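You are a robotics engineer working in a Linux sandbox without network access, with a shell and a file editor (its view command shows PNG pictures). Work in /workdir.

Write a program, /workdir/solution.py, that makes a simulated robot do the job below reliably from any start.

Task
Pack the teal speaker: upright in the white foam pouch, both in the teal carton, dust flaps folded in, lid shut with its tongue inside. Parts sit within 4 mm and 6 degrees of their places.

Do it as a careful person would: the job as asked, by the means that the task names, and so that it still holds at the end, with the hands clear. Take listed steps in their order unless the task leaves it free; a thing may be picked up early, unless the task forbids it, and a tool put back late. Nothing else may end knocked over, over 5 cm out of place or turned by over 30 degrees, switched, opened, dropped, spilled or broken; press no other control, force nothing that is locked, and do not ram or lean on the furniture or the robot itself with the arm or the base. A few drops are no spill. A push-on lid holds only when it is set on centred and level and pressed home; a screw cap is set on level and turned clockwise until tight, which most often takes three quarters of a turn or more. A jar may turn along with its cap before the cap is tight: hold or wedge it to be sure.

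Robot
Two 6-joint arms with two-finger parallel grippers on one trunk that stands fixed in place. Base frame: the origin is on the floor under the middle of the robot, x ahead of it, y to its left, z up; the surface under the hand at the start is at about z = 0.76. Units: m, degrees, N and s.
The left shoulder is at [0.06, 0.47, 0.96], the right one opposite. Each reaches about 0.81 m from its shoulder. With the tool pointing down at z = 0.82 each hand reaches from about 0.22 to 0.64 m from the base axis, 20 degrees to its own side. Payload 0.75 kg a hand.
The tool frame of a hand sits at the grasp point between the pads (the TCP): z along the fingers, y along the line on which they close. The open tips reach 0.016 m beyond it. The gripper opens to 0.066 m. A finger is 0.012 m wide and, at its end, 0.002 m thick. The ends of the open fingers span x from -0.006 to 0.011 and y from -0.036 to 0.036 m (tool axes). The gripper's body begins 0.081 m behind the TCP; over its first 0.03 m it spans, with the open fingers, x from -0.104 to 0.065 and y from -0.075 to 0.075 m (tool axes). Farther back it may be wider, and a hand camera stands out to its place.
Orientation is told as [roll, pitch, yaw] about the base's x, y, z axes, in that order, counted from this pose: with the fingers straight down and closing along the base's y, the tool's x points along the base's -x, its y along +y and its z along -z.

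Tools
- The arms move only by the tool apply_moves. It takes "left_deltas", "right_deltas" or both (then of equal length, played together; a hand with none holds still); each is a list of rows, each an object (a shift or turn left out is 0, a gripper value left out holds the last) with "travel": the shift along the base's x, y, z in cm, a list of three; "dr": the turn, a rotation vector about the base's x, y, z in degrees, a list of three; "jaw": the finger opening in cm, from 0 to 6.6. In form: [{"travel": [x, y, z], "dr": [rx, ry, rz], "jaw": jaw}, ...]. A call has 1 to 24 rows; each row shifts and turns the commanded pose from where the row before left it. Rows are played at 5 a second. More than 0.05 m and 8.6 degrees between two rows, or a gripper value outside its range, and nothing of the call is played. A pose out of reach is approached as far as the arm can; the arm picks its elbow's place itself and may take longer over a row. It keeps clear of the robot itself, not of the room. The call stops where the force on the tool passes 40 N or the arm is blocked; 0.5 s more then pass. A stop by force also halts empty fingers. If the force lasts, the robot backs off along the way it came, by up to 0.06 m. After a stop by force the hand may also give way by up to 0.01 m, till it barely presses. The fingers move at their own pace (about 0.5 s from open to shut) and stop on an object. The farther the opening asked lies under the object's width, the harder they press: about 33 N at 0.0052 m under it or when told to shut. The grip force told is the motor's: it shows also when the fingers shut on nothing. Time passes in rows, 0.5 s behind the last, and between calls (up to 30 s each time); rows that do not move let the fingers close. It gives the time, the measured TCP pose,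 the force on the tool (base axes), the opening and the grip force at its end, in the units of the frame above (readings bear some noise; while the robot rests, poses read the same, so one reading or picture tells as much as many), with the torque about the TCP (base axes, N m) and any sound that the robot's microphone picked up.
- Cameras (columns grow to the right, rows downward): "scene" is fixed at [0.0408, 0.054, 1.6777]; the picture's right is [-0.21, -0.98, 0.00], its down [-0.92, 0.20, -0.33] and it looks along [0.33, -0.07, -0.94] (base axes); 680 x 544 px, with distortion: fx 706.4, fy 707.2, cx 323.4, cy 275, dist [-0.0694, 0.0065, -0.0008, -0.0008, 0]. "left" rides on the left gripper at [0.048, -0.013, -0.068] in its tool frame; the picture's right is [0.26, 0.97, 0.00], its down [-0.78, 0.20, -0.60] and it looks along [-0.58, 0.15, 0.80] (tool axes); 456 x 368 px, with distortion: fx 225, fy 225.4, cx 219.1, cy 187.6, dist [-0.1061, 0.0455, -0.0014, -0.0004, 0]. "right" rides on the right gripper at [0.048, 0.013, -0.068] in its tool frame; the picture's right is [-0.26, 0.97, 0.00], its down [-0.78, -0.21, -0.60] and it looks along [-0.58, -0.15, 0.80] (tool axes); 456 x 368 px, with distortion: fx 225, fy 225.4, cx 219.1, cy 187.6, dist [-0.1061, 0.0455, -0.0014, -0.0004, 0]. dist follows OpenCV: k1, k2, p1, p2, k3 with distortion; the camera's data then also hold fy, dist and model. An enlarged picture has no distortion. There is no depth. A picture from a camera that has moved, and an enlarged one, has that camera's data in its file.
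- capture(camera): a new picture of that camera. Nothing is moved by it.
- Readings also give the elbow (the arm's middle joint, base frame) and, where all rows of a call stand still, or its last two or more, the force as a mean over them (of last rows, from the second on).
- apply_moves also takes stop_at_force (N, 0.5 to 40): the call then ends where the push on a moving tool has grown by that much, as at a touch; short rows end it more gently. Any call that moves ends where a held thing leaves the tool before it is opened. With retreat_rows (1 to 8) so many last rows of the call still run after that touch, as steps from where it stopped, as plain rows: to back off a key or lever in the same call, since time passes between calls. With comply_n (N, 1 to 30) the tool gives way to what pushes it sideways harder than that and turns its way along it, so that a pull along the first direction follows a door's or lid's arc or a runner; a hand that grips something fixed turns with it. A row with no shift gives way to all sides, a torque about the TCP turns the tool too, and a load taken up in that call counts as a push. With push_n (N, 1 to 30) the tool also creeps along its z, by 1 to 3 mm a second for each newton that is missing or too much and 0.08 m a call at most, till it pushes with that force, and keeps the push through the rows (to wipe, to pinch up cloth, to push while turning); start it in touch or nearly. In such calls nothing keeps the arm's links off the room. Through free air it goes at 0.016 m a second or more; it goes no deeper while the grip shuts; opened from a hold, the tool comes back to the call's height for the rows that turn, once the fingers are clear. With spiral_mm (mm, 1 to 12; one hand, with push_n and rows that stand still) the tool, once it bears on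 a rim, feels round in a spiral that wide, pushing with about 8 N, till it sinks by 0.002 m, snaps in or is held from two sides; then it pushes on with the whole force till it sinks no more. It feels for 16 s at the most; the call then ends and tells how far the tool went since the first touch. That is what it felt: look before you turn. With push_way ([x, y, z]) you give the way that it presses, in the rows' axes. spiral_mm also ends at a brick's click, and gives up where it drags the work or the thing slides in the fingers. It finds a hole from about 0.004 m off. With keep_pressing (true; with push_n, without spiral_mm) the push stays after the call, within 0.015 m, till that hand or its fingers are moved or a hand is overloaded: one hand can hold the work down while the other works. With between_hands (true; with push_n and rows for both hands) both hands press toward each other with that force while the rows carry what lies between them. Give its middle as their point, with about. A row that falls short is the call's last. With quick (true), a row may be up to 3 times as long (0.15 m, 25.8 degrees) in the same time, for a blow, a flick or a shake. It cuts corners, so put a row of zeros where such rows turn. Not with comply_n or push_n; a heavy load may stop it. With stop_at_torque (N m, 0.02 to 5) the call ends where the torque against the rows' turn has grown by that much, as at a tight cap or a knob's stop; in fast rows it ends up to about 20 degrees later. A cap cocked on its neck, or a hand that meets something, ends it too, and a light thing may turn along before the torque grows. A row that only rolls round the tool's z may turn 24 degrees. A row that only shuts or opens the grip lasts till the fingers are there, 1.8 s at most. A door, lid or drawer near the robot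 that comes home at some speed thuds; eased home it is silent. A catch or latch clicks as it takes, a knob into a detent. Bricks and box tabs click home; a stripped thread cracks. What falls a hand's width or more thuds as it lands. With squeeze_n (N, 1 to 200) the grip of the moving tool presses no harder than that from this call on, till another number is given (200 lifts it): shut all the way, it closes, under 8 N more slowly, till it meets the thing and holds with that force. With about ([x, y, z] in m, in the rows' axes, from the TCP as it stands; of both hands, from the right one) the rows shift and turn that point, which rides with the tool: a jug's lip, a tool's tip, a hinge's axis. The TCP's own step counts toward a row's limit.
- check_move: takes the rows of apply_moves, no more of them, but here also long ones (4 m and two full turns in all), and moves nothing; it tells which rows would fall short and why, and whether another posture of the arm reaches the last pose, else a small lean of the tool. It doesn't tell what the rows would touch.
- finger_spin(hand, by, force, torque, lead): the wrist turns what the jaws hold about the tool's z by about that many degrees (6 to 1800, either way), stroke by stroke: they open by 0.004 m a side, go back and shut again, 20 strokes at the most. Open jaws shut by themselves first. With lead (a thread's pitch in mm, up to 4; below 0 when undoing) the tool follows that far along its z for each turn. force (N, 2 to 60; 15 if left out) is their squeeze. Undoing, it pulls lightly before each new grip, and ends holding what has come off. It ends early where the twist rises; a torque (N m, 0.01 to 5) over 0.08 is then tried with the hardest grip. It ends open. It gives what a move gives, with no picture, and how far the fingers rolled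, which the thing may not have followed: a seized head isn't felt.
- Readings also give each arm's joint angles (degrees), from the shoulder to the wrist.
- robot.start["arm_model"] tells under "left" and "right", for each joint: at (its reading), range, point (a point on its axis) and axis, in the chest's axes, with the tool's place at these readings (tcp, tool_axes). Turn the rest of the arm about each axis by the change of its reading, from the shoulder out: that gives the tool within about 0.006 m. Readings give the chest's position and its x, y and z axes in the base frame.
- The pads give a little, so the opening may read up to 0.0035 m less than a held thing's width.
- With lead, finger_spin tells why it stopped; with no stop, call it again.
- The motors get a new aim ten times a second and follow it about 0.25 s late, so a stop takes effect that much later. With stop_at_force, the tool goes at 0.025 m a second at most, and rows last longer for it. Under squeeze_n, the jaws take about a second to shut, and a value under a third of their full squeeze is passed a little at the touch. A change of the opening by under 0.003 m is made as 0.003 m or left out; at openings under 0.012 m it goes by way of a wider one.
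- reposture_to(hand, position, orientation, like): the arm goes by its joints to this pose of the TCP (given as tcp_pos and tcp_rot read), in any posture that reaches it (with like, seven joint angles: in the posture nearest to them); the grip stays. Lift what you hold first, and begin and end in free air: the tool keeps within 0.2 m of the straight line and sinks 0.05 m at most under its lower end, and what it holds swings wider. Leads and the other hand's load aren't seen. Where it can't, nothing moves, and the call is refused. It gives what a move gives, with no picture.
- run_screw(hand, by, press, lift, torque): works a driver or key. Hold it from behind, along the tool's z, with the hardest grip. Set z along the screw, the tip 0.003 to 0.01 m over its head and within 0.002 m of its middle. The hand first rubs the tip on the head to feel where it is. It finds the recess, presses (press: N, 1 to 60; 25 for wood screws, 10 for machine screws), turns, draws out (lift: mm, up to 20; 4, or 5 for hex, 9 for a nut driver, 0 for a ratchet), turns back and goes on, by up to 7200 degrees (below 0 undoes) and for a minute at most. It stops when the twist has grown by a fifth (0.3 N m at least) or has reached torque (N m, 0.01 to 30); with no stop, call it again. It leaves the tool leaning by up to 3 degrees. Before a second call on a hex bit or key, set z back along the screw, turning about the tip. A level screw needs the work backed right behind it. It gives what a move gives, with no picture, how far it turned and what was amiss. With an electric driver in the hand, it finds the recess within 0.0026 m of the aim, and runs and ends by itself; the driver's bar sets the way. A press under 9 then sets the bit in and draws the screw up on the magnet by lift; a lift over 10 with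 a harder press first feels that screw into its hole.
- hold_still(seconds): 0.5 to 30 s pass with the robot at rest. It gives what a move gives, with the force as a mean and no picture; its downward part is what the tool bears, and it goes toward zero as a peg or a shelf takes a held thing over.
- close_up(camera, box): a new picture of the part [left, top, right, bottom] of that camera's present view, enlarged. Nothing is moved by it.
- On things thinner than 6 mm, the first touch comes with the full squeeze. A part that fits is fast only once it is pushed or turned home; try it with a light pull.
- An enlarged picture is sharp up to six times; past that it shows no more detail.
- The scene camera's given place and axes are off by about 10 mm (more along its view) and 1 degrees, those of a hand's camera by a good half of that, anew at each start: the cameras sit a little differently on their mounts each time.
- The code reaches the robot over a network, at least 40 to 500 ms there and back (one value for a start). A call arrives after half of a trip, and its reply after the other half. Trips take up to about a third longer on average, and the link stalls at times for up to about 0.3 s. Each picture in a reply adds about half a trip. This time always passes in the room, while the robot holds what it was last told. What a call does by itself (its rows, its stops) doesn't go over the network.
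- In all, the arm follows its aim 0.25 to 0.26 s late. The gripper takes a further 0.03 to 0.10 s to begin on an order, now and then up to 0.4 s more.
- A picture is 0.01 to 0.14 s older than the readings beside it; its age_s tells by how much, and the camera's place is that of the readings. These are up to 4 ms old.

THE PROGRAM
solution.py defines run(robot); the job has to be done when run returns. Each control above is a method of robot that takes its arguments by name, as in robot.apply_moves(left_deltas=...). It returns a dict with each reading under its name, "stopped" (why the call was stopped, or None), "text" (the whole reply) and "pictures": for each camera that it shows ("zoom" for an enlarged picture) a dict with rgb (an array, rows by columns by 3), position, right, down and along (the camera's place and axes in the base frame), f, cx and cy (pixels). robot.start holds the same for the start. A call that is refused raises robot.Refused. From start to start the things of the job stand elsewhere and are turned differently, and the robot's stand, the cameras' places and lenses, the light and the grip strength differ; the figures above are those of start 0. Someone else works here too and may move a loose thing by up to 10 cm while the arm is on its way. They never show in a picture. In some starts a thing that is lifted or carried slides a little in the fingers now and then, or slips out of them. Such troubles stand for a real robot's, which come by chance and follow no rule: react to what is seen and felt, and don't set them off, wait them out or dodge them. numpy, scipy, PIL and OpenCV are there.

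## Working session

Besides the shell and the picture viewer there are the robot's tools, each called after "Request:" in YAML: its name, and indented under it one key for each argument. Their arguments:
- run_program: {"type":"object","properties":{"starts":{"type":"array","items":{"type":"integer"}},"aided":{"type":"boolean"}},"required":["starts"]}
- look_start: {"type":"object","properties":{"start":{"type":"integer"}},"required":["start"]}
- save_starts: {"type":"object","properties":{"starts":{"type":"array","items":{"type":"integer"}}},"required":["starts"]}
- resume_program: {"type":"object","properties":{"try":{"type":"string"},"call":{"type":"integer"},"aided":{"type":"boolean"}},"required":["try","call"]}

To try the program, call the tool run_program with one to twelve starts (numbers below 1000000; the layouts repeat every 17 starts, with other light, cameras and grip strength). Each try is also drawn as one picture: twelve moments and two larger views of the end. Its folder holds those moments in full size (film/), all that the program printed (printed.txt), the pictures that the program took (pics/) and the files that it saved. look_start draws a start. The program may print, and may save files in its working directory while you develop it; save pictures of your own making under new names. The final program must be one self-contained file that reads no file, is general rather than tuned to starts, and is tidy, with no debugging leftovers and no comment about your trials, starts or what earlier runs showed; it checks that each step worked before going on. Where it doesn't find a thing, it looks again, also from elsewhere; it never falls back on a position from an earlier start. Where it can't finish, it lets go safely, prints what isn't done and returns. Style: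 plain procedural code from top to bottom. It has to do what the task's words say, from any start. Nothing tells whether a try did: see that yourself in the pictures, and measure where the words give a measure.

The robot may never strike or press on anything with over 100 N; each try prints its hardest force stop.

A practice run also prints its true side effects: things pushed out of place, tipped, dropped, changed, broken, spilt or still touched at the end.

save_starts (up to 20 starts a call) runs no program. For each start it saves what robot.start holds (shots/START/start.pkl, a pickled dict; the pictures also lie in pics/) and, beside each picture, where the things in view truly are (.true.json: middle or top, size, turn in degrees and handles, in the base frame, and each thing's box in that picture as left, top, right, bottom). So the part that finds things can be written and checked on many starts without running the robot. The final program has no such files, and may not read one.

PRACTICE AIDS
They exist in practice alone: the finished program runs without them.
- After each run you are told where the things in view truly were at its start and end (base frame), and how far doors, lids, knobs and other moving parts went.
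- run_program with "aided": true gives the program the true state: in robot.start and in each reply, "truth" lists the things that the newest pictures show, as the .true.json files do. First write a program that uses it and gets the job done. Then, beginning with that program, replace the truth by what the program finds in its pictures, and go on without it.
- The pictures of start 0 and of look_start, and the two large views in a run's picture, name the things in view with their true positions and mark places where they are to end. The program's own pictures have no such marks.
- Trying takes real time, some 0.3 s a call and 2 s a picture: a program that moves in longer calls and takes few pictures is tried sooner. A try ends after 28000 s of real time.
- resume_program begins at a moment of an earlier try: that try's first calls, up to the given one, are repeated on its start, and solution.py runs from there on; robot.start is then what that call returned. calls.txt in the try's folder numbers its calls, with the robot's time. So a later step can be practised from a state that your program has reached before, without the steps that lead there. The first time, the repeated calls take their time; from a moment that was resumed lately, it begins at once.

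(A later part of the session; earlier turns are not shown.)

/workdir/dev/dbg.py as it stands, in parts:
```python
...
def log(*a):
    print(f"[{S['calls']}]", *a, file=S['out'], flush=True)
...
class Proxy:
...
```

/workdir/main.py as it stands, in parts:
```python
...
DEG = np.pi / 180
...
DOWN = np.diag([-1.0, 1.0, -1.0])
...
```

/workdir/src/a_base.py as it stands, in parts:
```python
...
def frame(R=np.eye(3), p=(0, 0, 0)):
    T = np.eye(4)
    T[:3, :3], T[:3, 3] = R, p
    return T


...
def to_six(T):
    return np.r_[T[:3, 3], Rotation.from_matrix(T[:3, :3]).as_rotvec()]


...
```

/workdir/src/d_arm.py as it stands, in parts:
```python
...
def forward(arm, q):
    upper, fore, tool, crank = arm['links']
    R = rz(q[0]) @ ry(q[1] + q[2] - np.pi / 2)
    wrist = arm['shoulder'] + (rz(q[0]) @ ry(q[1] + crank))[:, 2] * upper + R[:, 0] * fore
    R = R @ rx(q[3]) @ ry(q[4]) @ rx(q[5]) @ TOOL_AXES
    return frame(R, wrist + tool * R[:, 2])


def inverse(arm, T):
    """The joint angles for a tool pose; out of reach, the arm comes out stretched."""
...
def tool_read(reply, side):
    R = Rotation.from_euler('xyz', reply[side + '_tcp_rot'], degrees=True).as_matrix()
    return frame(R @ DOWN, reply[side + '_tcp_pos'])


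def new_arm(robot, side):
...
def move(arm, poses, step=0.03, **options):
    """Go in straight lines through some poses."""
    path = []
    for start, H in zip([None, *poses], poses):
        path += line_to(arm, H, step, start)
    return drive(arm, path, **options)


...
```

```bash
cd /workdir; cat src/e_look.py dev/dbg.py solution.py dev/build.sh
```

```text
# ---------------------------------------------------------------- finding the things

def new_things():
    meshes = dict(speaker=speaker_mesh(), pouch=pouch_mesh(), carton=carton_mesh())
    return {name: dict(name=name, mesh=mesh, pose=None, touches=0) for name, mesh in meshes.items()}


def meshes_of(things, view, but=()):
    """The meshes of the things with a known place, as seen from a camera at that pose."""
    return [moved(thing['mesh'], inv(view) @ thing['pose']) for thing in things.values()
            if thing['pose'] is not None and thing['name'] not in but]


def find_in_scene(robot, pic, thing):
    """Search the bench for a thing in the scene camera's picture; returns its pose or None."""
    view, mesh, top = camera_of(pic), thing['mesh'], HEIGHT[thing['name']]
    colour = channels(pic)[..., 1] > 0.3 if thing['name'] == 'speaker' else channels(pic)[..., 0] > 0.45
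    share = cv2.blur(np.float32(colour), (9, 9))
    shifts, found = grid(0.04, 0.004), []
    yaws = np.arange(0, 360 if thing['name'] == 'carton' else 180, 9) * DEG
    for x, y in itertools.product(np.arange(0.25, 0.58, 0.08), np.arange(-0.32, 0.33, 0.08)):
        T = inv(view) @ shift(x, y, TABLE)
        uv = pixels(pic, apply(T, shifts + [0, 0, top]))
        likely = (sample(share, uv[None])[0] > 0.3) & in_view(pic, uv)
        if likely.any():
            found += search(pic, mesh, T, shifts[likely], yaws)[:1]
    for score, T in sorted(found, key=lambda entry: -entry[0])[:3]:
        near = enlarge(robot, 'scene', pic, apply(T, padded(mesh, 0.012)))
        flips = (0, np.pi) if thing['name'] == 'speaker' else (0,)
        T, quality = max((fit(near, mesh, T @ frame(rz(flip)), spread=(0.02, 0.02)) for flip in flips),
                         key=lambda entry: entry[1])
        if quality > 0.55 and tilt_of(view @ T) < 8 * DEG:
            ray = apply(view @ T, [0, 0, top]) - view[:3, 3]
            place = view[:3, 3] + ray * (TABLE + top - view[2, 3]) / ray[2]
            return frame(rz(yaw_of(view @ T)), place - [0, 0, top])
    return None


def find_fingers(arm):
    """Find where the camera sits on the hand from the outline of the open fingers."""
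    mesh, T = fingers_mesh(arm['gap']), inv(arm['given'])
    pic = arm['robot'].close_up(camera=arm['side'], box=[0, 0, *arm['lens']['rgb'].shape[1::-1]])['pictures']['zoom']

    def near_tips(edges):
        return edges['P'][:, 2] > -0.025

    edges = outline(mesh, T, step=0.002)
    edges = pick_rows(edges, near_tips(edges))
    smooth = cv2.GaussianBlur(channels(pic)[..., 2], (0, 0), 1.2)
    slopes = np.stack([cv2.Sobel(smooth, cv2.CV_32F, 1, 0), cv2.Sobel(smooth, cv2.CV_32F, 0, 1)], -1) / 4
    shifts = grid(0.018, 0.001, axes=3)
    scores = []
    for some in np.array_split(shifts, 20):
        slope = sample(slopes, pixels(pic, apply(T, edges['P'])[None] + some[:, None]))
        across = np.abs((slope * on_screen(pic, T, edges)[1]).sum(-1))
        scores.append(np.minimum(across * (across / (norm(slope, axis=-1) + 1e-6)) ** 4, 0.06).mean(1))
    T = frame(p=shifts[np.concatenate(scores).argmax()]) @ T
    T, quality = fit(pic, mesh, T, spread=(0.01, 0.006), reach=0.0015, use=near_tips)
    return inv(T), quality


def calibrate(arm):
    """Find the joints' offsets: things stand upright on the bench and stay put between views."""
    def misses(x):
        trim, out, last = from_six(x[6:]), [x / np.repeat([1.5 * DEG, 0.001, 0.5 * DEG], [6, 3, 3])], {}
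        for key, q, seen in arm['views']:
            T = forward(arm, q + x[:6]) @ trim @ arm['mount'] @ seen
            out += [T[:2, 2] / (0.35 * DEG), [(T[2, 3] - TABLE - HEIGHT[key[0]]) / 0.003]]
            if key in last:
                out.append(to_six(inv(last[key]) @ T)[[0, 1, 2, 5]] / [0.0005, 0.0005, 0.001, 0.2 * DEG])
            last[key] = T
        return np.concatenate(out)

    x = np.r_[arm['offset'], to_six(arm['trim'])]
    for scale in (8, 1.5):
        x = least_squares(misses, x, loss='cauchy', f_scale=scale, x_scale=0.01, max_nfev=15).x
    arm['offset'], arm['trim'] = x[:6], from_six(x[6:])


def hand_picture(arm, points):
    """An enlarged picture from the hand's camera round some points in the base frame."""
    pic = enlarge(arm['robot'], arm['side'], arm['lens'], apply(inv(hand(arm) @ arm['mount']), points))
    if pic is None:
        raise Trouble('the %s hand does not see its work' % arm['side'])
    arm['q'] = inverse(arm, camera_of(pic) @ inv(arm['given']))
    return pic, hand(arm) @ arm['mount']


def in_hand(arm):
    """The meshes of the fingers and of what they hold, in the camera's frame."""
    meshes = [fingers_mesh(arm['gap'])]
    if arm['held']:
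        meshes.append(moved(arm['held']['mesh'], arm['hold']))
    return [moved(mesh, inv(arm['mount'])) for mesh in meshes]


def look(arm, things, name, doubt=0.015):
    """Measure a standing thing with the hand's camera; doubt is how far off it may be."""
    thing, top = things[name], HEIGHT[name]
    pic, view = hand_picture(arm, apply(thing['pose'], padded(thing['mesh'], doubt)))
    others = in_hand(arm) + meshes_of(things, view, but=[name])
    yaws = np.linspace(-1, 1, 5) * min(300 * doubt, 10) * DEG
    found = search(pic, thing['mesh'], inv(view) @ thing['pose'], grid(doubt, 0.002), yaws, others)
    T, quality = fit(pic, thing['mesh'], found[0][1], others) if found else (None, 0)
    if quality < 0.6 or tilt_of(view @ T) > 10 * DEG:
        raise Trouble('the %s is not where it was seen before' % name)
    arm['views'].append(((name, thing['touches']), arm['q'], T @ shift(z=top)))
    calibrate(arm)
    thing['pose'] = levelled(hand(arm) @ arm['mount'] @ T, top)


def viewpoint(arm, target, swing, distance, lean=0):
    """A pose from which the hand's camera sees the target past the fingertips, or None."""
    out = unit((target - arm['shoulder']) * [1, 1, 0])
    sight = arm['mount'][:3, 3] + distance * unit(np.array([-0.25, 0, 1]))
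    for lean in np.arange(lean, 50 * DEG, 3 * DEG):
        R = turn(lean * np.cross(out, [0, 0, 1])) @ rz(np.arctan2(out[1], out[0]) + swing) @ DOWN
        H = raised(frame(R, target - R @ sight), TABLE + 0.215)
        if reaches(arm, H, spare=8 * DEG):
            return H
    return None


def get_ready(arm, things, name):
    """Calibrate an arm on a thing by looking at it from several sides."""
    mounts = [find_fingers(arm)]
    for swing, distance, lean in ((0, 0.23, 8), (-80, 0.19, 0), (-20, 0.27, 28), (80, 0.19, 0), (20, 0.18, 0)):
        target = apply(things[name]['pose'], [0, 0, HEIGHT[name]])
        H = viewpoint(arm, target, swing * DEG, distance, lean * DEG)
        if H is None:
            continue
        move(arm, [H], step=0.04)
        if len(mounts) < 3:
            mounts.append(find_fingers(arm))
            arm['mount'] = max(mounts, key=lambda entry: entry[1])[0]
        look(arm, things, name, doubt=0.04 if len(arm['views']) < 2 else 0.02)


"""Development wrapper: logs truth, calls and fit overlays of main.py."""
import sys, time, pickle, os; sys.path.insert(0, '/workdir')
import numpy as np, cv2
import main as m
from main import *
from PIL import Image
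np.set_printoptions(precision=2, suppress=True, linewidth=200)
S = dict(truth={}, n=0, calls=0, out=open('dbg.txt', 'w'), t0=time.time(), fits=[])
NAMES = {'teal carton': 'carton', 'white foam pouch': 'pouch', 'teal speaker': 'speaker', 'left teal dust flap': 'f+', 'right teal dust flap': 'f-', 'teal carton lid': 'lid', 'tongue of the teal carton': 'tongue'}
def log(*a):
    print(f"[{S['calls']}]", *a, file=S['out'], flush=True)
def note(r):
    for t in r.get('truth') or []:
        if t['name'] in NAMES: S['truth'][NAMES[t['name']]] = t
def state():
    o = []
    for n, t in sorted(S['truth'].items()):
        o.append(f"{n} {t['now']}" if 'now' in t else f"{n[:3]} {np.round(np.array(t['centre'])*1000).astype(int).tolist()} {t.get('yaw')} t{t.get('tilt')}")
    return ' '.join(o)
def true_pose(n):
    t = S['truth'][n]; return frame(rz(t['yaw']*DEG), [*t['centre'][:2], t['centre'][2]-t['size'][2]/2])
def six(T): x = to_six(T); return np.r_[x[:3]*1000, x[3:]/DEG]
class Proxy:
    def __init__(s, robot): s.r = robot; s.start = robot.start; s.Refused = robot.Refused; note(robot.start)
    def __getattr__(s, k):
        f = getattr(s.r, k)
        def call(**kw):
            r = f(**kw); S['calls'] += 1; note(r); S['last'] = r
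            extra = [l for l in r['text'].split('\n') if not l.startswith(('left_', 'right_', 'chest', 'clock', 'taken', 'left joints', 'right joints', 'truth')) and 'times;' not in l]
            if r.get('stopped') or extra: log('  !', k, r.get('stopped'), ' | '.join(extra)[:300])
            return r
        return call
def overlay(pic, mesh, T, others, q, use=None):
    e = m.outline(mesh, T, others); img = pic['rgb'].copy()
    for p, s in zip(pixels(pic, apply(T, e['P'])), is_strong(e)):
        if np.abs(p).max() < 3000: cv2.circle(img, tuple(np.round(p*16).astype(int)), 16, (255, 0, 0) if s else (0, 0, 255), -1, cv2.LINE_AA, 4)
    cv2.putText(img, f"{S['n']} c{S['calls']} q{q:.2f}", (4, 16), 0, 0.55, (255, 255, 0), 2)
    Image.fromarray(img).save(f"fit_{S['n']:03d}.jpg", quality=85); S['n'] += 1
_fit = m.fit
def fit(pic, mesh, T, others=(), **k):
    U, q = _fit(pic, mesh, T, others, **k); overlay(pic, mesh, U, others, q); S['q'] = q
    return U, q
m.fit = fit
_look = m.look
def look(arm, things, name, *a, **k):
    before = things[name]['pose']
    try: r = _look(arm, things, name, *a, **k)
    except Trouble as e: log('look FAIL', arm['side'], name, 'fit', S['n']-1, S.get('q')); raise
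    T = hand(arm) @ arm['mount'] @ arm['views'][-1][2]
    log('look', arm['side'][0], name, 'fit', S['n']-1, f"q{S['q']:.2f}", 'change', six(inv(before) @ things[name]['pose'])[[0, 1, 2, 5]], 'tilt', T[:2, 2]/DEG,
        ('vs truth', six(inv(true_pose(name)) @ things[name]['pose'])[[0, 1, 2, 5]]) if name in S['truth'] else '')
    return r
m.look = look
_ff = m.find_fingers
def find_fingers(arm):
    X, q = _ff(arm); log('fingers', arm['side'][0], f'q{q:.2f}', six(inv(arm['given']) @ X)); return X, q
m.find_fingers = find_fingers
_settle = m.settle
def settle(arm, H, point=TIP, *a, **k):
    c = S['calls']; e0 = (apply(hand(arm), point)-apply(H, point))*1000; _settle(arm, H, point, *a, **k)
    log('  settle', S['calls']-c, 'from', e0.round(1), 'to', ((apply(hand(arm), point)-apply(H, point))*1000).round(1), six(inv(H) @ hand(arm))[3:].round(1))
m.settle = settle
import sys; sys.path.insert(0, '/workdir/dev')
from dbg import *
def run(robot):
    robot = Proxy(robot)
    arms = {s: new_arm(robot, s) for s in ('left', 'right')}; things = new_things()
    for a in arms.values(): park(a); log(a['links'], a['shoulder'])
    pic = robot.capture(camera='scene')['pictures']['scene']
    for n, t in things.items():
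        t0 = time.time(); t['pose'] = find_in_scene(robot, pic, t); log(n, S['q'], six(inv(true_pose(n)) @ t['pose']), time.time()-t0)
    a = arms['right']
    get_ready(a, things, 'pouch'); log(a['offset']/DEG, six(a['trim']))
    P = things['pouch']['pose']
    G = lambda T, z, yaw=0, y=0: T @ frame(rz(yaw) @ DOWN, [0, y, z]) @ frame(p=-TIP)
    sp = things['speaker']
    move(a, [G(sp['pose'], 0.2)]); look(a, things, 'speaker', 0.03)
    move(a, [G(sp['pose'], 0.115)]); look(a, things, 'speaker')
    H = G(sp['pose'], 0.095, y=-0.0008); move(a, [H], 0.01); settle(a, H)
    H = G(sp['pose'], 0.070, y=-0.0008); move(a, [H], 0.01); settle(a, H)
    r = set_jaw(a, 0); log(r['right_grip_width'], r['right_finger_force'], state())
    a['held'], a['hold'] = sp, inv(hand(a)) @ sp['pose']; sp['pose'] = None
    def inhand():
        pic, view = hand_picture(a, apply(hand(a) @ a['hold'], padded(sp['mesh'], 0.005)))
        T, q = fit(pic, sp['mesh'], inv(a['mount']) @ a['hold'], in_hand(a)[:1], spread=(0.01, 0.05), reach=0.005)
        a['hold'] = a['mount'] @ T
        log('inhand', round(q, 2), six(a['hold'] @ inv(G(np.eye(4), 0, 0) ) if 0 else G(np.eye(4), 0.07, y=-0.0008) @ a['hold']), 'est', six(hand(a) @ a['hold'] @ shift(z=0.048)), state())
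    inhand()
    move(a, [shift(z=0.12) @ H], 0.015); inhand()
    m.calibrate = lambda arm: None
    for yaw in (0, np.pi):
        for y, z in ((0.085, 0.175), (0.075, 0.175), (0.10, 0.19), (-0.12, 0.19)):
            H = G(P, z, yaw) @ shift(y=-y)
            if not reaches(a, H): continue
            move(a, [H], 0.02); things['pouch']['pose'] = P
            try: look(a, things, 'pouch')
            except Trouble: pass
    inhand()
    H = G(P, 0.175, np.pi); Q = P @ frame(rz(np.pi)) @ shift(y=0.0008)
    foot = a['hold'][:3, 3]
    for z in (0.11, 0.096, 0.085, 0.06, 0.024):
        H = Q @ shift(z=z) @ inv(a['hold']); move(a, [H], 0.01); settle(a, H, foot); inhand()
    r = set_jaw(a, 0.058); log(state())
    move(a, [shift(z=0.06) @ H], 0.015, jaw=WIDE); robot.capture(camera='right'); log(state(), time.time()-S['t0'])
#!/bin/sh
cat /workdir/src/*.py > /workdir/main.py
```

View /workdir/start0/pics/000_scene.png

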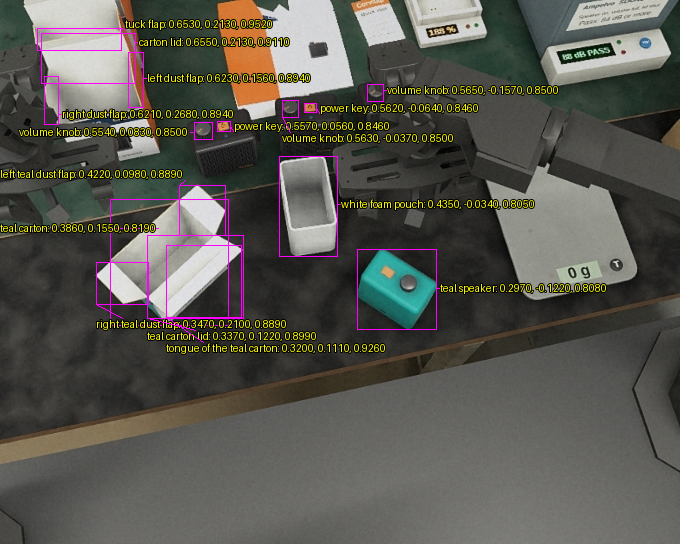

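```bash
cd /workdir; cat runs/007_start3/dbg.txt | cut -c1-230; ls runs/007_start3 | head -80; cat shots/0/pics/000_scene.true.json 2>/dev/null | head -c 3000 || ls shots/0 shots/0/pics
```

```text
[1] (np.float64(0.30580356440041706), np.float64(0.30000128333058845), np.float64(0.19974831663871415), np.float64(0.19578002650305415)) [0.06 0.47 0.96]
[2] (np.float64(0.30583171843352025), np.float64(0.3000057832775895), np.float64(0.1997766002313584), np.float64(0.19590264942445976)) [ 0.06 -0.47  0.96]
[4] speaker 0.7338709677419355 [-6.79 -1.    0.    0.    0.   -0.24] 2.9650635719299316
[5] pouch 1.0 [-3.13  7.    0.    0.    0.   -0.47] 4.0424487590789795
[6] carton 0.8813559322033898 [-3.49 -2.79  0.    0.    0.   -0.68] 16.347550630569458
[7] fingers r q0.89 [-6.76 -0.32 -5.82 -0.03  0.01  0.2 ]
[9] fingers r q0.95 [-6.69 -0.35 -5.71  0.   -0.01  0.16]
[10] look r pouch fit 6 q1.00 change [  5.39 -10.27   0.39  -0.73] tilt [0.   0.08] ('vs truth', array([ 2.18, -3.31,  0.39, -1.19]))
[12] fingers r q0.93 [-6.71 -0.37 -5.63 -0.01  0.02  0.21]
[13] look r pouch fit 8 q1.00 change [ 0.64 -0.8  -0.2   0.44] tilt [0.06 0.16] ('vs truth', array([ 2.81, -4.12,  0.19, -0.75]))
[15] look r pouch fit 9 q1.00 change [ 0.08  0.61 -0.06  0.14] tilt [-0.08 -0.1 ] ('vs truth', array([ 2.9 , -3.51,  0.13, -0.61]))
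[17] look r pouch fit 10 q1.00 change [0.25 0.1  0.03 0.29] tilt [-0.05 -0.02] ('vs truth', array([ 3.15, -3.41,  0.16, -0.32]))
[19] look r pouch fit 11 q1.00 change [-0.08 -0.35 -0.07  0.11] tilt [0.08 0.18] ('vs truth', array([ 3.07, -3.77,  0.09, -0.21]))
[19] [ 0.   -0.13 -0.02  1.67 -0.92 -0.8 ] [-0.64 -0.25 -0.16 -0.38 -0.13 -0.08]
[21] look r speaker fit 12 q1.00 change [ 8.77  3.94 -1.51  0.32] tilt [ 1.4  -1.78] ('vs truth', array([ 2.  ,  2.91, -1.51,  0.07]))
[23] look r speaker fit 13 q1.00 change [-0.01 -0.35  1.2  -0.12] tilt [ 0.75 -0.81] ('vs truth', array([ 1.99,  2.56, -0.31, -0.04]))
[24]   settle 0 from [ 0.2  0.2 -0.3] to [ 0.2  0.2 -0.3] [-0.  -0.1  0.1]
[33]   settle 8 from [ 0.  -1.2  1.3] to [-1.3 -0.4 -0.9] [-0.2  0.2  0.2]
[34] 0.0515 29.4 car [371, 135, 819] 3.0 t0 f+ 132.0 f- 132.0 lid 140.1 pou [440, -200, 805] 123.0 t0 spe [320, -77, 808] 30.0 t0 tongue 100.0
[35] inhand 0.96 [1.97 0.17 1.33 0.3  0.04 0.16] est [320.53 -73.1  807.58   0.35   0.49  29.86] car [371, 135, 819] 3.0 t0 f+ 132.0 f- 132.0 lid 140.1 pou [440, -200, 805] 123.0 t0 spe [320, -77, 808] 30.0 t0 tongue 100.0
[37] inhand 0.97 [1.92 0.42 1.29 0.46 0.13 0.22] est [322.63 -72.64 924.65  -0.16   0.52  31.04] car [371, 135, 819] 3.0 t0 f+ 132.0 f- 132.0 lid 140.1 pou [440, -200, 805] 123.0 t0 spe [322, -77, 925] 31.0 t1 tongue 100.0
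[40] look r pouch fit 16 q1.00 change [-0.04  0.07  0.26 -0.14] tilt [-0.14  0.46] ('vs truth', array([ 3.03, -3.7 ,  0.35, -0.34]))
[42] look r pouch fit 17 q1.00 change [-0.18 -0.06  0.29 -0.37] tilt [-0.05  0.12] ('vs truth', array([ 2.88, -3.83,  0.38, -0.58]))
[44] look r pouch fit 18 q0.99 change [-2.01  0.59  0.54 -0.11] tilt [-0.26  0.07] ('vs truth', array([ 1.06, -3.17,  0.63, -0.32]))
[47] look r pouch fit 19 q1.00 change [-1.86  0.32  0.38 -0.26] tilt [-0.13 -0.07] ('vs truth', array([ 1.21, -3.44,  0.47, -0.46]))
[49] look r pouch fit 20 q0.95 change [-1.61  0.41  0.36 -0.39] tilt [-0.15  0.1 ] ('vs truth', array([ 1.45, -3.35,  0.45, -0.6 ]))
[51] look r pouch fit 21 q1.00 change [-1.75  0.48  0.16 -0.41] tilt [-0.23  0.12] ('vs truth', array([ 1.32, -3.28,  0.25, -0.62]))
[52] inhand 0.97 [ 1.86 -0.3   1.12  0.01  0.17  0.12] est [ 358.2  -250.4   934.76    0.4    -0.08  -56.86] car [371, 135, 819] 3.0 t0 f+ 132.0 f- 132.0 lid 140.1 pou [440, -200, 805] 123.0 t0 spe [355, -254, 935] -57.0 t0 tongue
[61]   settle 8 from [ 1.  -4.3 -6.8] to [2.1 0.5 2.1] [-0.7 -0.2 -0.2]
[62] inhand 0.98 [ 1.71 -0.22  1.21  0.04  0.25  0.08] est [ 443.81 -194.76  920.34    0.52   -0.54  -57.08] car [371, 135, 819] 3.0 t0 f+ 132.0 f- 132.0 lid 140.1 pou [440, -200, 805] 123.0 t0 spe [441, -199, 920] -57.0 t1 tongue
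[71]   settle 8 from [-3.4  1.8 -0.9] to [-2.9  0.  -0.6] [0.3 0.4 0.1]
[72] inhand 0.97 [ 1.71 -0.16  1.21  0.07  0.24  0.1 ] est [ 440.45 -195.45  903.48   -0.16    0.54  -57.38] car [371, 135, 819] 3.0 t0 f+ 132.0 f- 132.0 lid 140.1 pou [440, -200, 805] 123.0 t0 spe [438, -200, 903] -57.0 t1 tongue
[81]   settle 8 from [ 1.2 -0.4 -0.5] to [-0.9 -1.9 -2.8] [ 0.5 -0.4 -0.3]
[82] inhand 0.98 [ 1.73 -0.03  1.23  0.17  0.21  0.1 ] est [ 441.33 -195.96  890.25   -0.7    -0.2   -56.9 ] car [371, 135, 819] 3.0 t0 f+ 132.0 f- 132.0 lid 140.1 pou [440, -200, 805] 123.0 t0 spe [439, -201, 890] -57.0 t1 tongue
[91]   settle 8 from [2.  0.9 0.4] to [0.2 1.4 0.7] [-0.3  0.4  0.1]
[92] inhand 0.96 [ 1.68 -0.07  1.22  0.13  0.28  0.1 ] est [ 442.68 -194.31  868.58    0.4     0.36  -57.37] car [371, 135, 819] 3.0 t0 f+ 132.0 f- 132.0 lid 140.1 pou [440, -200, 805] 123.0 t0 spe [440, -199, 868] -57.0 t0 tongue
[101]   settle 8 from [-0.1 -0.5  1.2] to [-0.8 -2.5 -0.4] [ 0.5 -0.3 -0.1]
[102] inhand 0.98 [ 1.87 -0.12  1.13  0.13  0.17  0.11] est [ 441.81 -197.21  831.62   -0.76   -0.19  -57.19] car [371, 135, 819] 3.0 t0 f+ 132.0 f- 132.0 lid 140.1 pou [439, -201, 805] 123.0 t0 spe [439, -201, 832] -57.0 t1 tongu
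[103] car [371, 135, 819] 3.0 t0 f+ 132.0 f- 132.0 lid 140.1 pou [437, -206, 805] 122.0 t0 spe [438, -209, 812] -58.0 t0 tongue 100.0
[105] car [371, 135, 819] 3.0 t0 f+ 132.0 f- 132.0 lid 140.1 pou [437, -206, 805] 122.0 t0 spe [438, -209, 812] -58.0 t0 tongue 100.0 647.0130853652954
calls.txt
dbg.txt
film
film.png
fit_000.jpg
fit_001.jpg
fit_002.jpg
fit_003.jpg
fit_004.jpg
fit_005.jpg
fit_006.jpg
fit_007.jpg
fit_008.jpg
fit_009.jpg
fit_010.jpg
fit_011.jpg
fit_012.jpg
fit_013.jpg
fit_014.jpg
fit_015.jpg
fit_016.jpg
fit_017.jpg
fit_018.jpg
fit_019.jpg
fit_020.jpg
fit_021.jpg
fit_022.jpg
fit_023.jpg
fit_024.jpg
fit_025.jpg
fit_026.jpg
fit_027.jpg
pics
printed.txt
solution.py
{"time_s": 0.0, "things": [{"name": "teal carton", "centre": [0.386, 0.155, 0.819], "size": [0.113, 0.07, 0.118], "yaw": -56.0, "tilt": 0, "foot_top_z": [0.76, 0.877], "box": [110, 199, 228, 325]}, {"name": "white foam pouch", "centre": [0.435, -0.034, 0.805], "size": [0.101, 0.062, 0.09], "yaw": 177.0, "tilt": 0, "foot_top_z": [0.76, 0.85], "box": [279, 156, 337, 256]}, {"name": "teal speaker", "centre": [0.297, -0.122, 0.808], "size": [0.087, 0.052, 0.096], "yaw": 43.0, "tilt": 0, "foot_top_z": [0.76, 0.856], "box": [357, 249, 436, 329]}, {"name": "right teal dust flap", "centre": [0.347, 0.21, 0.889], "handles": [[0.343, 0.219, 0.899]], "moves": "turns", "axis": [-0.83, -0.56, 0.0], "pivot": [0.355, 0.202, 0.876], "now": 132.0, "shut_open": [0.0, 90.0], "box": [96, 262, 148, 304]}, {"name": "teal carton lid", "centre": [0.337, 0.122, 0.899], "handles": [[0.321, 0.111, 0.916]], "moves": "turns", "axis": [0.56, -0.83, 0.0], "pivot": [0.358, 0.136, 0.878], "now": 140.1, "shut_open": [0.0, 90.0], "box": [147, 235, 243, 318]}, {"name": "tongue of the teal carton", "centre": [0.32, 0.111, 0.926], "moves":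 "turns", "axis": [-0.56, 0.83, 0.0], "pivot": [0.315, 0.108, 0.921], "now": 100.0, "shut_open": [90.0, 0.0], "box": [166, 245, 241, 317]}, {"name": "left teal dust flap", "centre": [0.422, 0.098, 0.889], "handles": [[0.429, 0.092, 0.899]], "moves": "turns", "axis": [0.83, 0.56, 0.0], "pivot": [0.417, 0.109, 0.876], "now": 132.0, "shut_open": [0.0, 90.0], "box": [179, 185, 225, 235]}, {"name": "right dust flap", "centre": [0.621, 0.268, 0.894], "handles": [[0.62, 0.268, 0.907]], "moves": "turns", "axis": [-1.0, -0.02, 0.0], "pivot": [0.62, 0.268, 0.876], "now": 90.0, "shut_open": [0.0, 90.0], "box": [44, 76, 58, 124]}, {"name": "tuck flap", "centre": [0.653, 0.213, 0.952], "moves": "turns", "axis": [0.02, -1.0, 0.0], "pivot": [0.655, 0.213, 0.945], "now": 12.0, "shut_open": [90.0, 0.0], "box": [37, 28, 121, 50]}, {"name": "left dust flap", "centre": [0.623, 0.156, 0.894], "handles": [[0.621, 0.156, 0.907]], "moves": "turns", "axis": [1.0, 0.02, 0.0], "pivot": [0.621, 0.156, 0.876], "now": 90.0, "shut_open": [0.0, 90.0], "box": [128, 52, 143, 107]}, {"name": "volume knob", "centre": [0.554, 0.083, 0.85], "handles": [[0.554, 0.083, 0.851]], "moves": "turns", "axis": [0.0, 0.0, -1.0], "pivot": [0.554, 0.083, 0.845], "now": 60.0, "shut_open": [0.0, 120.0], "box": [194, 122, 212, 139]}, {"name": "carton lid", "centre": [0.655, 0.213, 0.911], "handles": [[0.655, 0.213, 0.937]], "moves": "turns", "axis": [-0.02, 1.0, 0.0], "pivot": [0.655, 0.213, 0.878], "now": 90.0, "shut_open": [0.0, 90.0], "box": [41, 33, 135, 83]}, {"name": "volume knob", "centre": [0.565, -0.157, 0.85], "handles": [[0.565, -0.157, 0.851]], "moves": "turns", "axis": [0.0, 0.0, -1.0], "pivot": [0.565, -0.157, 0.845], "now": 60.0, "shut_open": [0.0, 120.0], "box": [367, 84, 383, 101]}, {"name": "power key", "centre":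 [0.557, 0.056, 0.846], "handles": [[0.557, 0.056, 0.848]], "moves": "sl
```

```bash
cd /workdir; cat > solution.py <<'EOF'
import sys; sys.path.insert(0, '/workdir/dev')
from dbg import *
def run(robot):
    robot = Proxy(robot)
    a = new_arm(robot, 'right')
    data = []
    def step(dq, n=1):
        last = a['aim']; qc = inverse(a, last) + dq; aim = forward(a, qc); s = to_six(inv(last) @ aim)
        rows = [dict(travel=(last[:3,:3] @ s[:3]*100/n).tolist(), dr=(last[:3,:3] @ s[3:]/DEG/n).tolist())]*n
        r = robot.apply_moves(right_deltas=rows); a['aim'] = aim
        a['q'] = inverse(a, tool_read(r, 'right'))
        data.append((qc/DEG, a['q']/DEG, r['right_joint angles'], r['clock'], r['right_force']))
        log((qc/DEG).round(2), (a['q']/DEG).round(2), ((qc-a['q'])/DEG).round(2), r['clock'])
    t0 = time.time()
    move(a, [frame(DOWN, [0.42, -0.10, 1.0])])
    D = np.array([0.1, 0.25, 0.1, 0.1, 0.1, 0.1])*DEG
    for _ in range(3): step(0*D)
    for s, n in ((1, 16), (-1, 18), (1, 14)):
        for _ in range(n): step(s*D)
        for _ in range(2): step(0*D)
    rng = np.random.default_rng(0)
    for _ in range(40): step(D*rng.normal(0, 3, 6))
    log(time.time()-t0)
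    pickle.dump(data, open('data.pkl', 'wb'))
EOF
```

```text
(no output)
```

Request:
run_program:
  starts: [3]

```text
start 3: the program ran to its end; ended at 83 s after 98 calls; force stops 0; side effects: none; picture: runs/008_start3/film.png
truly, at the start (base frame, m): teal carton middle [0.371, 0.135, 0.819], turned 3.0 degrees; white foam pouch middle [0.44, -0.2, 0.805], turned 123.0 degrees; teal speaker middle [0.32, -0.077, 0.808], turned 30.0 degrees; left teal dust flap middle [0.438, 0.137, 0.889], turned to 132.0 degrees (shut 0.0, open 90.0); right teal dust flap middle [0.304, 0.13, 0.889], turned to 132.0 degrees (shut 0.0, open 90.0); teal carton lid middle [0.374, 0.076, 0.899], turned to 140.1 degrees (shut 0.0, open 90.0); tongue of the teal carton middle [0.375, 0.056, 0.926], turned to 100.0 degrees (shut 90.0, open 0.0); right dust flap middle [0.621, 0.218, 0.894], turned to 90.0 degrees (shut 0.0, open 90.0); volume knob middle [0.554, 0.033, 0.85], turned to 60.0 degrees (shut 0.0, open 120.0); tuck flap middle [0.653, 0.163, 0.952], turned to 12.0 degrees (shut 90.0, open 0.0); left dust flap middle [0.623, 0.106, 0.894], turned to 90.0 degrees (shut 0.0, open 90.0); carton lid middle [0.655, 0.163, 0.911], turned to 90.0 degrees (shut 0.0, open 90.0); power key middle [0.557, 0.006, 0.846], slid to -0.0 (shut 0.0, open 0.002); speaker carton middle [0.621, 0.162, 0.819], turned 91.0 degrees; portable speaker middle [0.555, 0.009, 0.802], turned -86.0 degrees; right dust flap middle [0.695, 0.225, 0.894], turned to 90.0 degrees (shut 0.0, open 90.0)
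truly, at the end (base frame, m): teal carton middle [0.371, 0.135, 0.819], turned 3.0 degrees; white foam pouch middle [0.44, -0.2, 0.805], turned 123.0 degrees; teal speaker middle [0.32, -0.077, 0.808], turned 30.0 degrees; left teal dust flap middle [0.438, 0.137, 0.889], turned to 132.0 degrees (shut 0.0, open 90.0); right teal dust flap middle [0.304, 0.13, 0.889], turned to 132.0 degrees (shut 0.0, open 90.0); power key middle [0.562, -0.114, 0.846], slid to -0.0 (shut 0.0, open 0.002); volume knob middle [0.563, -0.087, 0.85], turned to 60.0 degrees (shut 0.0, open 120.0); teal carton lid middle [0.374, 0.076, 0.899], turned to 140.1 degrees (shut 0.0, open 90.0); tongue of the teal carton middle [0.375, 0.056, 0.926], turned to 100.0 degrees (shut 90.0, open 0.0); portable speaker middle [0.56, -0.111, 0.802], turned -96.0 degrees; carrying strap middle [0.555, -0.156, 0.809], turned to -0.0 degrees (shut 0.0, open 180.0); carrying strap middle [0.558, -0.036, 0.809], turned to -0.0 degrees (shut 0.0, open 180.0); power key middle [0.557, 0.006, 0.846], slid to -0.0 (shut 0.0, open 0.002); volume knob middle [0.565, -0.207, 0.85], turned to 60.0 degrees (shut 0.0, open 120.0); portable speaker middle [0.555, 0.009, 0.802], turned -86.0 degrees; volume knob middle [0.554, 0.033, 0.85], turned to 60.0 degrees (shut 0.0, open 120.0)
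truly, parts that move: left teal dust flap turns from 0 (shut) to 90 (open) degrees: 132 at the start, 132 to 132 on the way, 132 at the end; right teal dust flap turns from 0 (shut) to 90 (open) degrees: 132 at the start, 132 to 132 on the way, 132 at the end; teal carton lid turns from 0 (shut) to 90 (open) degrees: 140.1 at the start, 140.1 to 140.1 on the way, 140.1 at the end; tongue of the teal carton turns from 90 (shut) to 0 (open) degrees: 100 at the start, 100 to 100 on the way, 100 at the end; right dust flap turns from 0 (shut) to 90 (open) degrees: 90 at the start, 90 to 90 on the way, 90 at the end; volume knob turns from 0 (shut) to 120 (open) degrees: 60 at the start, 60 to 60 on the way, 60 at the end; tuck flap turns from 90 (shut) to 0 (open) degrees: 12 at the start, 12 to 12 on the way, 12 at the end; left dust flap turns from 0 (shut) to 90 (open) degrees: 90 at the start, 90 to 90 on the way, 90 at the end
```

```bash
cd /workdir; python3 - <<'EOF'
import pickle, numpy as np
np.set_printoptions(precision=2, suppress=True, linewidth=200)
d = pickle.load(open('runs/008_start3/data.pkl','rb'))
qc = np.array([x[0] for x in d]); q = np.array([x[1] for x in d])
for i in range(len(d)):
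    print(i, qc[i]-qc[0], q[i]-q[0], qc[i]-q[i])
    if i == 70: break
EOF
tail -1 runs/008_start3/dbg.txt
```

```text
0 [0. 0. 0. 0. 0. 0.] [0. 0. 0. 0. 0. 0.] [-0.18 -0.28 -0.12  1.12 -0.97 -0.09]
1 [ 0. -0.  0.  0. -0. -0.] [ 0.01  0.02 -0.04  0.    0.02  0.01] [-0.19 -0.31 -0.09  1.12 -0.99 -0.09]
2 [ 0. -0.  0.  0. -0.  0.] [ 0.02  0.04 -0.07  0.    0.03  0.01] [-0.2  -0.33 -0.05  1.12 -1.   -0.1 ]
3 [0.1  0.25 0.1  0.1  0.1  0.1 ] [ 0.02  0.33 -0.15  0.15  0.1   0.13] [-0.1  -0.37  0.13  1.07 -0.97 -0.11]
4 [0.2 0.5 0.2 0.2 0.2 0.2] [ 0.14  0.5  -0.14  0.17  0.35  0.24] [-0.12 -0.28  0.21  1.15 -1.12 -0.12]
5 [0.3  0.75 0.3  0.3  0.3  0.3 ] [ 0.24  0.64 -0.18  0.24  0.18  0.35] [-0.13 -0.18  0.36  1.18 -0.85 -0.14]
6 [0.4 1.  0.4 0.4 0.4 0.4] [ 0.26  0.92 -0.15  0.47  0.37  0.37] [-0.04 -0.2   0.43  1.05 -0.94 -0.06]
7 [0.5  1.25 0.5  0.5  0.5  0.5 ] [ 0.39  1.06 -0.06  0.48  0.27  0.5 ] [-0.07 -0.1   0.44  1.14 -0.74 -0.09]
8 [0.6 1.5 0.6 0.6 0.6 0.6] [ 0.5   1.55 -0.08  0.52  0.65  0.69] [-0.09 -0.34  0.55  1.2  -1.02 -0.18]
9 [0.7  1.75 0.7  0.7  0.7  0.7 ] [ 0.52  2.03 -0.05  0.76  0.92  0.69] [ 0.   -0.56  0.63  1.06 -1.19 -0.08]
10 [0.8 2.  0.8 0.8 0.8 0.8] [ 0.65  2.23 -0.19  0.79  1.13  0.81] [-0.03 -0.52  0.86  1.14 -1.3  -0.1 ]
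11 [0.9  2.25 0.9  0.9  0.9  0.9 ] [0.84 2.42 0.05 0.73 0.92 0.89] [-0.12 -0.46  0.73  1.29 -0.99 -0.08]
12 [1.  2.5 1.  1.  1.  1. ] [ 0.92  2.77 -0.05  0.97  1.3   0.96] [-0.11 -0.55  0.92  1.15 -1.27 -0.04]
13 [1.1  2.75 1.1  1.1  1.1  1.1 ] [1.17 2.69 0.41 0.93 0.99 1.2 ] [-0.25 -0.23  0.56  1.29 -0.86 -0.18]
14 [1.2 3.  1.2 1.2 1.2 1.2] [1.18 3.1  0.49 1.17 1.13 1.19] [-0.16 -0.38  0.59  1.15 -0.91 -0.07]
15 [1.3  3.25 1.3  1.3  1.3  1.3 ] [1.28 3.58 0.43 1.29 1.62 1.24] [-0.17 -0.62  0.74  1.13 -1.29 -0.03]
16 [1.4 3.5 1.4 1.4 1.4 1.4] [1.38 3.72 0.5  1.39 1.76 1.32] [-0.17 -0.51  0.78  1.13 -1.33 -0.01]
17 [1.5  3.75 1.5  1.5  1.5  1.5 ] [1.39 3.92 0.51 1.49 1.76 1.42] [-0.07 -0.46  0.87  1.13 -1.23 -0.  ]
18 [1.6 4.  1.6 1.6 1.6 1.6] [1.62 3.95 0.94 1.46 1.52 1.63] [-0.2  -0.23  0.54  1.26 -0.89 -0.12]
19 [1.6 4.  1.6 1.6 1.6 1.6] [1.63 3.93 1.03 1.46 1.45 1.64] [-0.21 -0.22  0.45  1.26 -0.82 -0.12]
20 [1.6 4.  1.6 1.6 1.6 1.6] [1.66 3.99 0.95 1.4  1.54 1.66] [-0.24 -0.27  0.52  1.32 -0.91 -0.15]
21 [1.5  3.75 1.5  1.5  1.5  1.5 ] [1.63 4.03 0.97 1.48 1.83 1.61] [-0.31 -0.56  0.4   1.14 -1.3  -0.19]
22 [1.4 3.5 1.4 1.4 1.4 1.4] [1.61 4.09 0.72 1.47 1.88 1.6 ] [-0.39 -0.87  0.55  1.05 -1.45 -0.29]
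23 [1.3  3.25 1.3  1.3  1.3  1.3 ] [1.67 4.14 0.56 1.18 1.72 1.66] [-0.55 -1.17  0.61  1.24 -1.39 -0.45]
24 [1.2 3.  1.2 1.2 1.2 1.2] [1.65 4.15 0.43 1.22 1.34 1.59] [-0.63 -1.44  0.64  1.11 -1.11 -0.47]
25 [1.1  2.75 1.1  1.1  1.1  1.1 ] [1.58 4.08 0.6  1.2  1.1  1.52] [-0.66 -1.62  0.38  1.02 -0.97 -0.51]
26 [1.  2.5 1.  1.  1.  1. ] [1.47 4.04 0.57 0.96 0.97 1.42] [-0.65 -1.82  0.31  1.16 -0.95 -0.5 ]
27 [0.9  2.25 0.9  0.9  0.9  0.9 ] [1.4  3.86 0.05 0.9  1.1  1.18] [-0.69 -1.9   0.72  1.12 -1.17 -0.37]
28 [0.8 2.  0.8 0.8 0.8 0.8] [ 1.32  3.83 -0.37  0.89  1.55  1.09] [-0.7  -2.12  1.05  1.03 -1.72 -0.38]
29 [0.7  1.75 0.7  0.7  0.7  0.7 ] [ 1.17  3.79 -0.5   0.85  1.43  0.85] [-0.65 -2.33  1.08  0.97 -1.71 -0.24]
30 [0.6 1.5 0.6 0.6 0.6 0.6] [ 0.94  3.64 -0.66  0.88  1.39  0.65] [-0.52 -2.43  1.14  0.84 -1.76 -0.13]
31 [0.5  1.25 0.5  0.5  0.5  0.5 ] [ 0.96  3.26 -0.7   0.5   1.05  0.59] [-0.64 -2.3   1.08  1.13 -1.52 -0.17]
32 [0.4 1.  0.4 0.4 0.4 0.4] [ 0.87  2.86 -0.75  0.54  0.86  0.53] [-0.65 -2.14  1.03  0.98 -1.43 -0.21]
33 [0.3  0.75 0.3  0.3  0.3  0.3 ] [ 0.82  2.81 -1.14  0.25  1.16  0.46] [-0.71 -2.35  1.31  1.18 -1.83 -0.25]
34 [0.2 0.5 0.2 0.2 0.2 0.2] [ 0.64  2.61 -1.26  0.3   0.99  0.4 ] [-0.63 -2.4   1.34  1.03 -1.76 -0.29]
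35 [0.1  0.25 0.1  0.1  0.1  0.1 ] [ 0.5   2.29 -1.06  0.28  0.68  0.28] [-0.58 -2.32  1.03  0.95 -1.55 -0.26]
36 [ 0.  0. -0. -0. -0. -0.] [ 0.44  1.73 -1.17  0.03  0.15  0.23] [-0.62 -2.01  1.05  1.1  -1.12 -0.32]
37 [-0.1  -0.25 -0.1  -0.1  -0.1  -0.1 ] [ 0.26  1.74 -1.46  0.02  0.71  0.03] [-0.54 -2.27  1.24  1.   -1.79 -0.22]
38 [-0.2 -0.5 -0.2 -0.2 -0.2 -0.2] [ 0.21  1.52 -1.46 -0.13  0.51  0.08] [-0.59 -2.31  1.13  1.05 -1.68 -0.37]
39 [-0.2 -0.5 -0.2 -0.2 -0.2 -0.2] [ 0.18  1.47 -1.41 -0.2   0.44  0.06] [-0.57 -2.26  1.08  1.12 -1.61 -0.34]
40 [-0.2 -0.5 -0.2 -0.2 -0.2 -0.2] [ 0.18  1.5  -1.51 -0.2   0.51  0.05] [-0.56 -2.28  1.19  1.12 -1.69 -0.33]
41 [-0.1  -0.25 -0.1  -0.1  -0.1  -0.1 ] [ 0.14  1.63 -1.78 -0.21  0.51  0.01] [-0.42 -2.16  1.56  1.23 -1.59 -0.19]
42 [-0.  0.  0. -0. -0. -0.] [ 0.15  1.55 -1.66 -0.2   0.47  0.02] [-0.34 -1.83  1.53  1.33 -1.44 -0.11]
43 [0.1  0.25 0.1  0.1  0.1  0.1 ] [ 0.15  1.56 -1.45 -0.05  0.95  0.02] [-0.24 -1.6   1.43  1.27 -1.83 -0.  ]
44 [0.2 0.5 0.2 0.2 0.2 0.2] [ 0.17  1.48 -0.99  0.02  0.5   0.05] [-0.15 -1.26  1.06  1.3  -1.27  0.07]
45 [0.3  0.75 0.3  0.3  0.3  0.3 ] [ 0.18  1.56 -1.01  0.25  0.79  0.17] [-0.06 -1.1   1.19  1.17 -1.46  0.05]
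46 [0.4 1.  0.4 0.4 0.4 0.4] [ 0.2   1.58 -0.99  0.4   0.74  0.19] [ 0.02 -0.87  1.26  1.13 -1.32  0.12]
47 [0.5  1.25 0.5  0.5  0.5  0.5 ] [ 0.5   1.47 -0.51  0.49  0.59  0.5 ] [-0.18 -0.5   0.88  1.13 -1.07 -0.08]
48 [0.6 1.5 0.6 0.6 0.6 0.6] [ 0.49  1.73 -0.38  0.65  0.76  0.49] [-0.07 -0.52  0.85  1.07 -1.13  0.03]
49 [0.7  1.75 0.7  0.7  0.7  0.7 ] [ 0.64  1.9  -0.4   0.6   0.83  0.62] [-0.12 -0.44  0.98  1.23 -1.1  -0.01]
50 [0.8 2.  0.8 0.8 0.8 0.8] [ 0.62  2.35 -0.35  0.91  1.03  0.7 ] [-0.01 -0.64  1.03  1.01 -1.2   0.01]
51 [0.9  2.25 0.9  0.9  0.9  0.9 ] [ 0.86  2.49 -0.24  0.87  0.99  0.93] [-0.15 -0.53  1.02  1.15 -1.07 -0.11]
52 [1.  2.5 1.  1.  1.  1. ] [ 1.    2.72 -0.35  0.9   1.3   1.04] [-0.18 -0.5   1.23  1.22 -1.27 -0.13]
53 [1.1  2.75 1.1  1.1  1.1  1.1 ] [1.02 2.76 0.3  1.06 1.03 1.06] [-0.1  -0.29  0.68  1.16 -0.9  -0.04]
54 [1.2 3.  1.2 1.2 1.2 1.2] [1.1  3.24 0.14 1.25 1.4  1.21] [-0.08 -0.53  0.94  1.07 -1.18 -0.1 ]
55 [1.2 3.  1.2 1.2 1.2 1.2] [1.17 3.21 0.22 1.25 1.36 1.18] [-0.15 -0.5   0.86  1.08 -1.13 -0.06]
56 [1.2 3.  1.2 1.2 1.2 1.2] [1.16 3.15 0.35 1.24 1.29 1.17] [-0.14 -0.43  0.73  1.08 -1.06 -0.05]
57 [1.24 2.9  1.39 1.23 1.04 1.31] [1.16 3.15 0.37 1.24 1.27 1.17] [-0.1  -0.53  0.9   1.11 -1.2   0.05]
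58 [1.63 3.61 1.18 0.85 0.85 1.32] [1.43 3.56 0.37 1.2  0.93 1.34] [ 0.01 -0.23  0.69  0.78 -1.05 -0.1 ]
59 [0.93 3.45 0.81 0.63 0.69 1.23] [1.45 3.9  0.16 0.7  0.76 1.33] [-0.7  -0.74  0.53  1.06 -1.04 -0.19]
60 [1.05 4.23 0.77 1.04 0.49 1.33] [1.43 4.66 0.07 0.88 0.79 1.38] [-0.56 -0.71  0.58  1.28 -1.27 -0.13]
61 [1.33 4.3  0.55 0.77 0.35 1.4 ] [ 1.42  4.71 -0.1   0.94  0.54  1.39] [-0.27 -0.7   0.52  0.95 -1.16 -0.08]
62 [1.02 4.14 0.5  0.93 0.42 1.5 ] [ 1.4   4.74 -0.53  0.89  0.89  1.57] [-0.56 -0.88  0.9   1.17 -1.44 -0.15]
63 [0.83 4.05 0.73 1.38 0.04 1.96] [ 1.35  4.79 -0.63  1.28  0.85  1.95] [-0.71 -1.02  1.24  1.22 -1.78 -0.08]
64 [1.23 4.63 0.81 1.28 0.48 2.55] [1.32 4.75 0.15 1.28 0.32 2.4 ] [-0.27 -0.4   0.54  1.12 -0.82  0.06]
65 [1.77 5.62 0.92 0.92 0.47 2.74] [1.62 5.64 0.11 1.09 0.47 2.53] [-0.03 -0.31  0.68  0.96 -0.96  0.13]
66 [1.38 5.91 1.05 1.13 0.12 2.54] [1.59 5.8  0.49 1.09 0.07 2.5 ] [-0.39 -0.17  0.43  1.16 -0.92 -0.04]
67 [1.25 5.04 1.57 0.98 0.22 2.47] [1.6  5.81 0.6  1.05 0.45 2.47] [-0.53 -1.06  0.85  1.05 -1.2  -0.09]
68 [1.73 6.03 1.76 0.32 0.23 2.67] [ 1.62  5.82  1.38  0.52 -0.02  2.56] [-0.07 -0.08  0.25  0.92 -0.71  0.03]
69 [ 2.03  5.56  2.31 -0.08  0.04  2.95] [ 1.91  5.91  1.37 -0.04  0.3   2.82] [-0.06 -0.63  0.81  1.09 -1.24  0.05]
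70 [ 2.04  7.07  2.36 -0.27 -0.08  2.63] [ 1.92  6.67  2.12 -0.12 -0.35  2.78] [-0.06  0.12  0.12  0.98 -0.7  -0.24]
[98] 362.1618649959564
```

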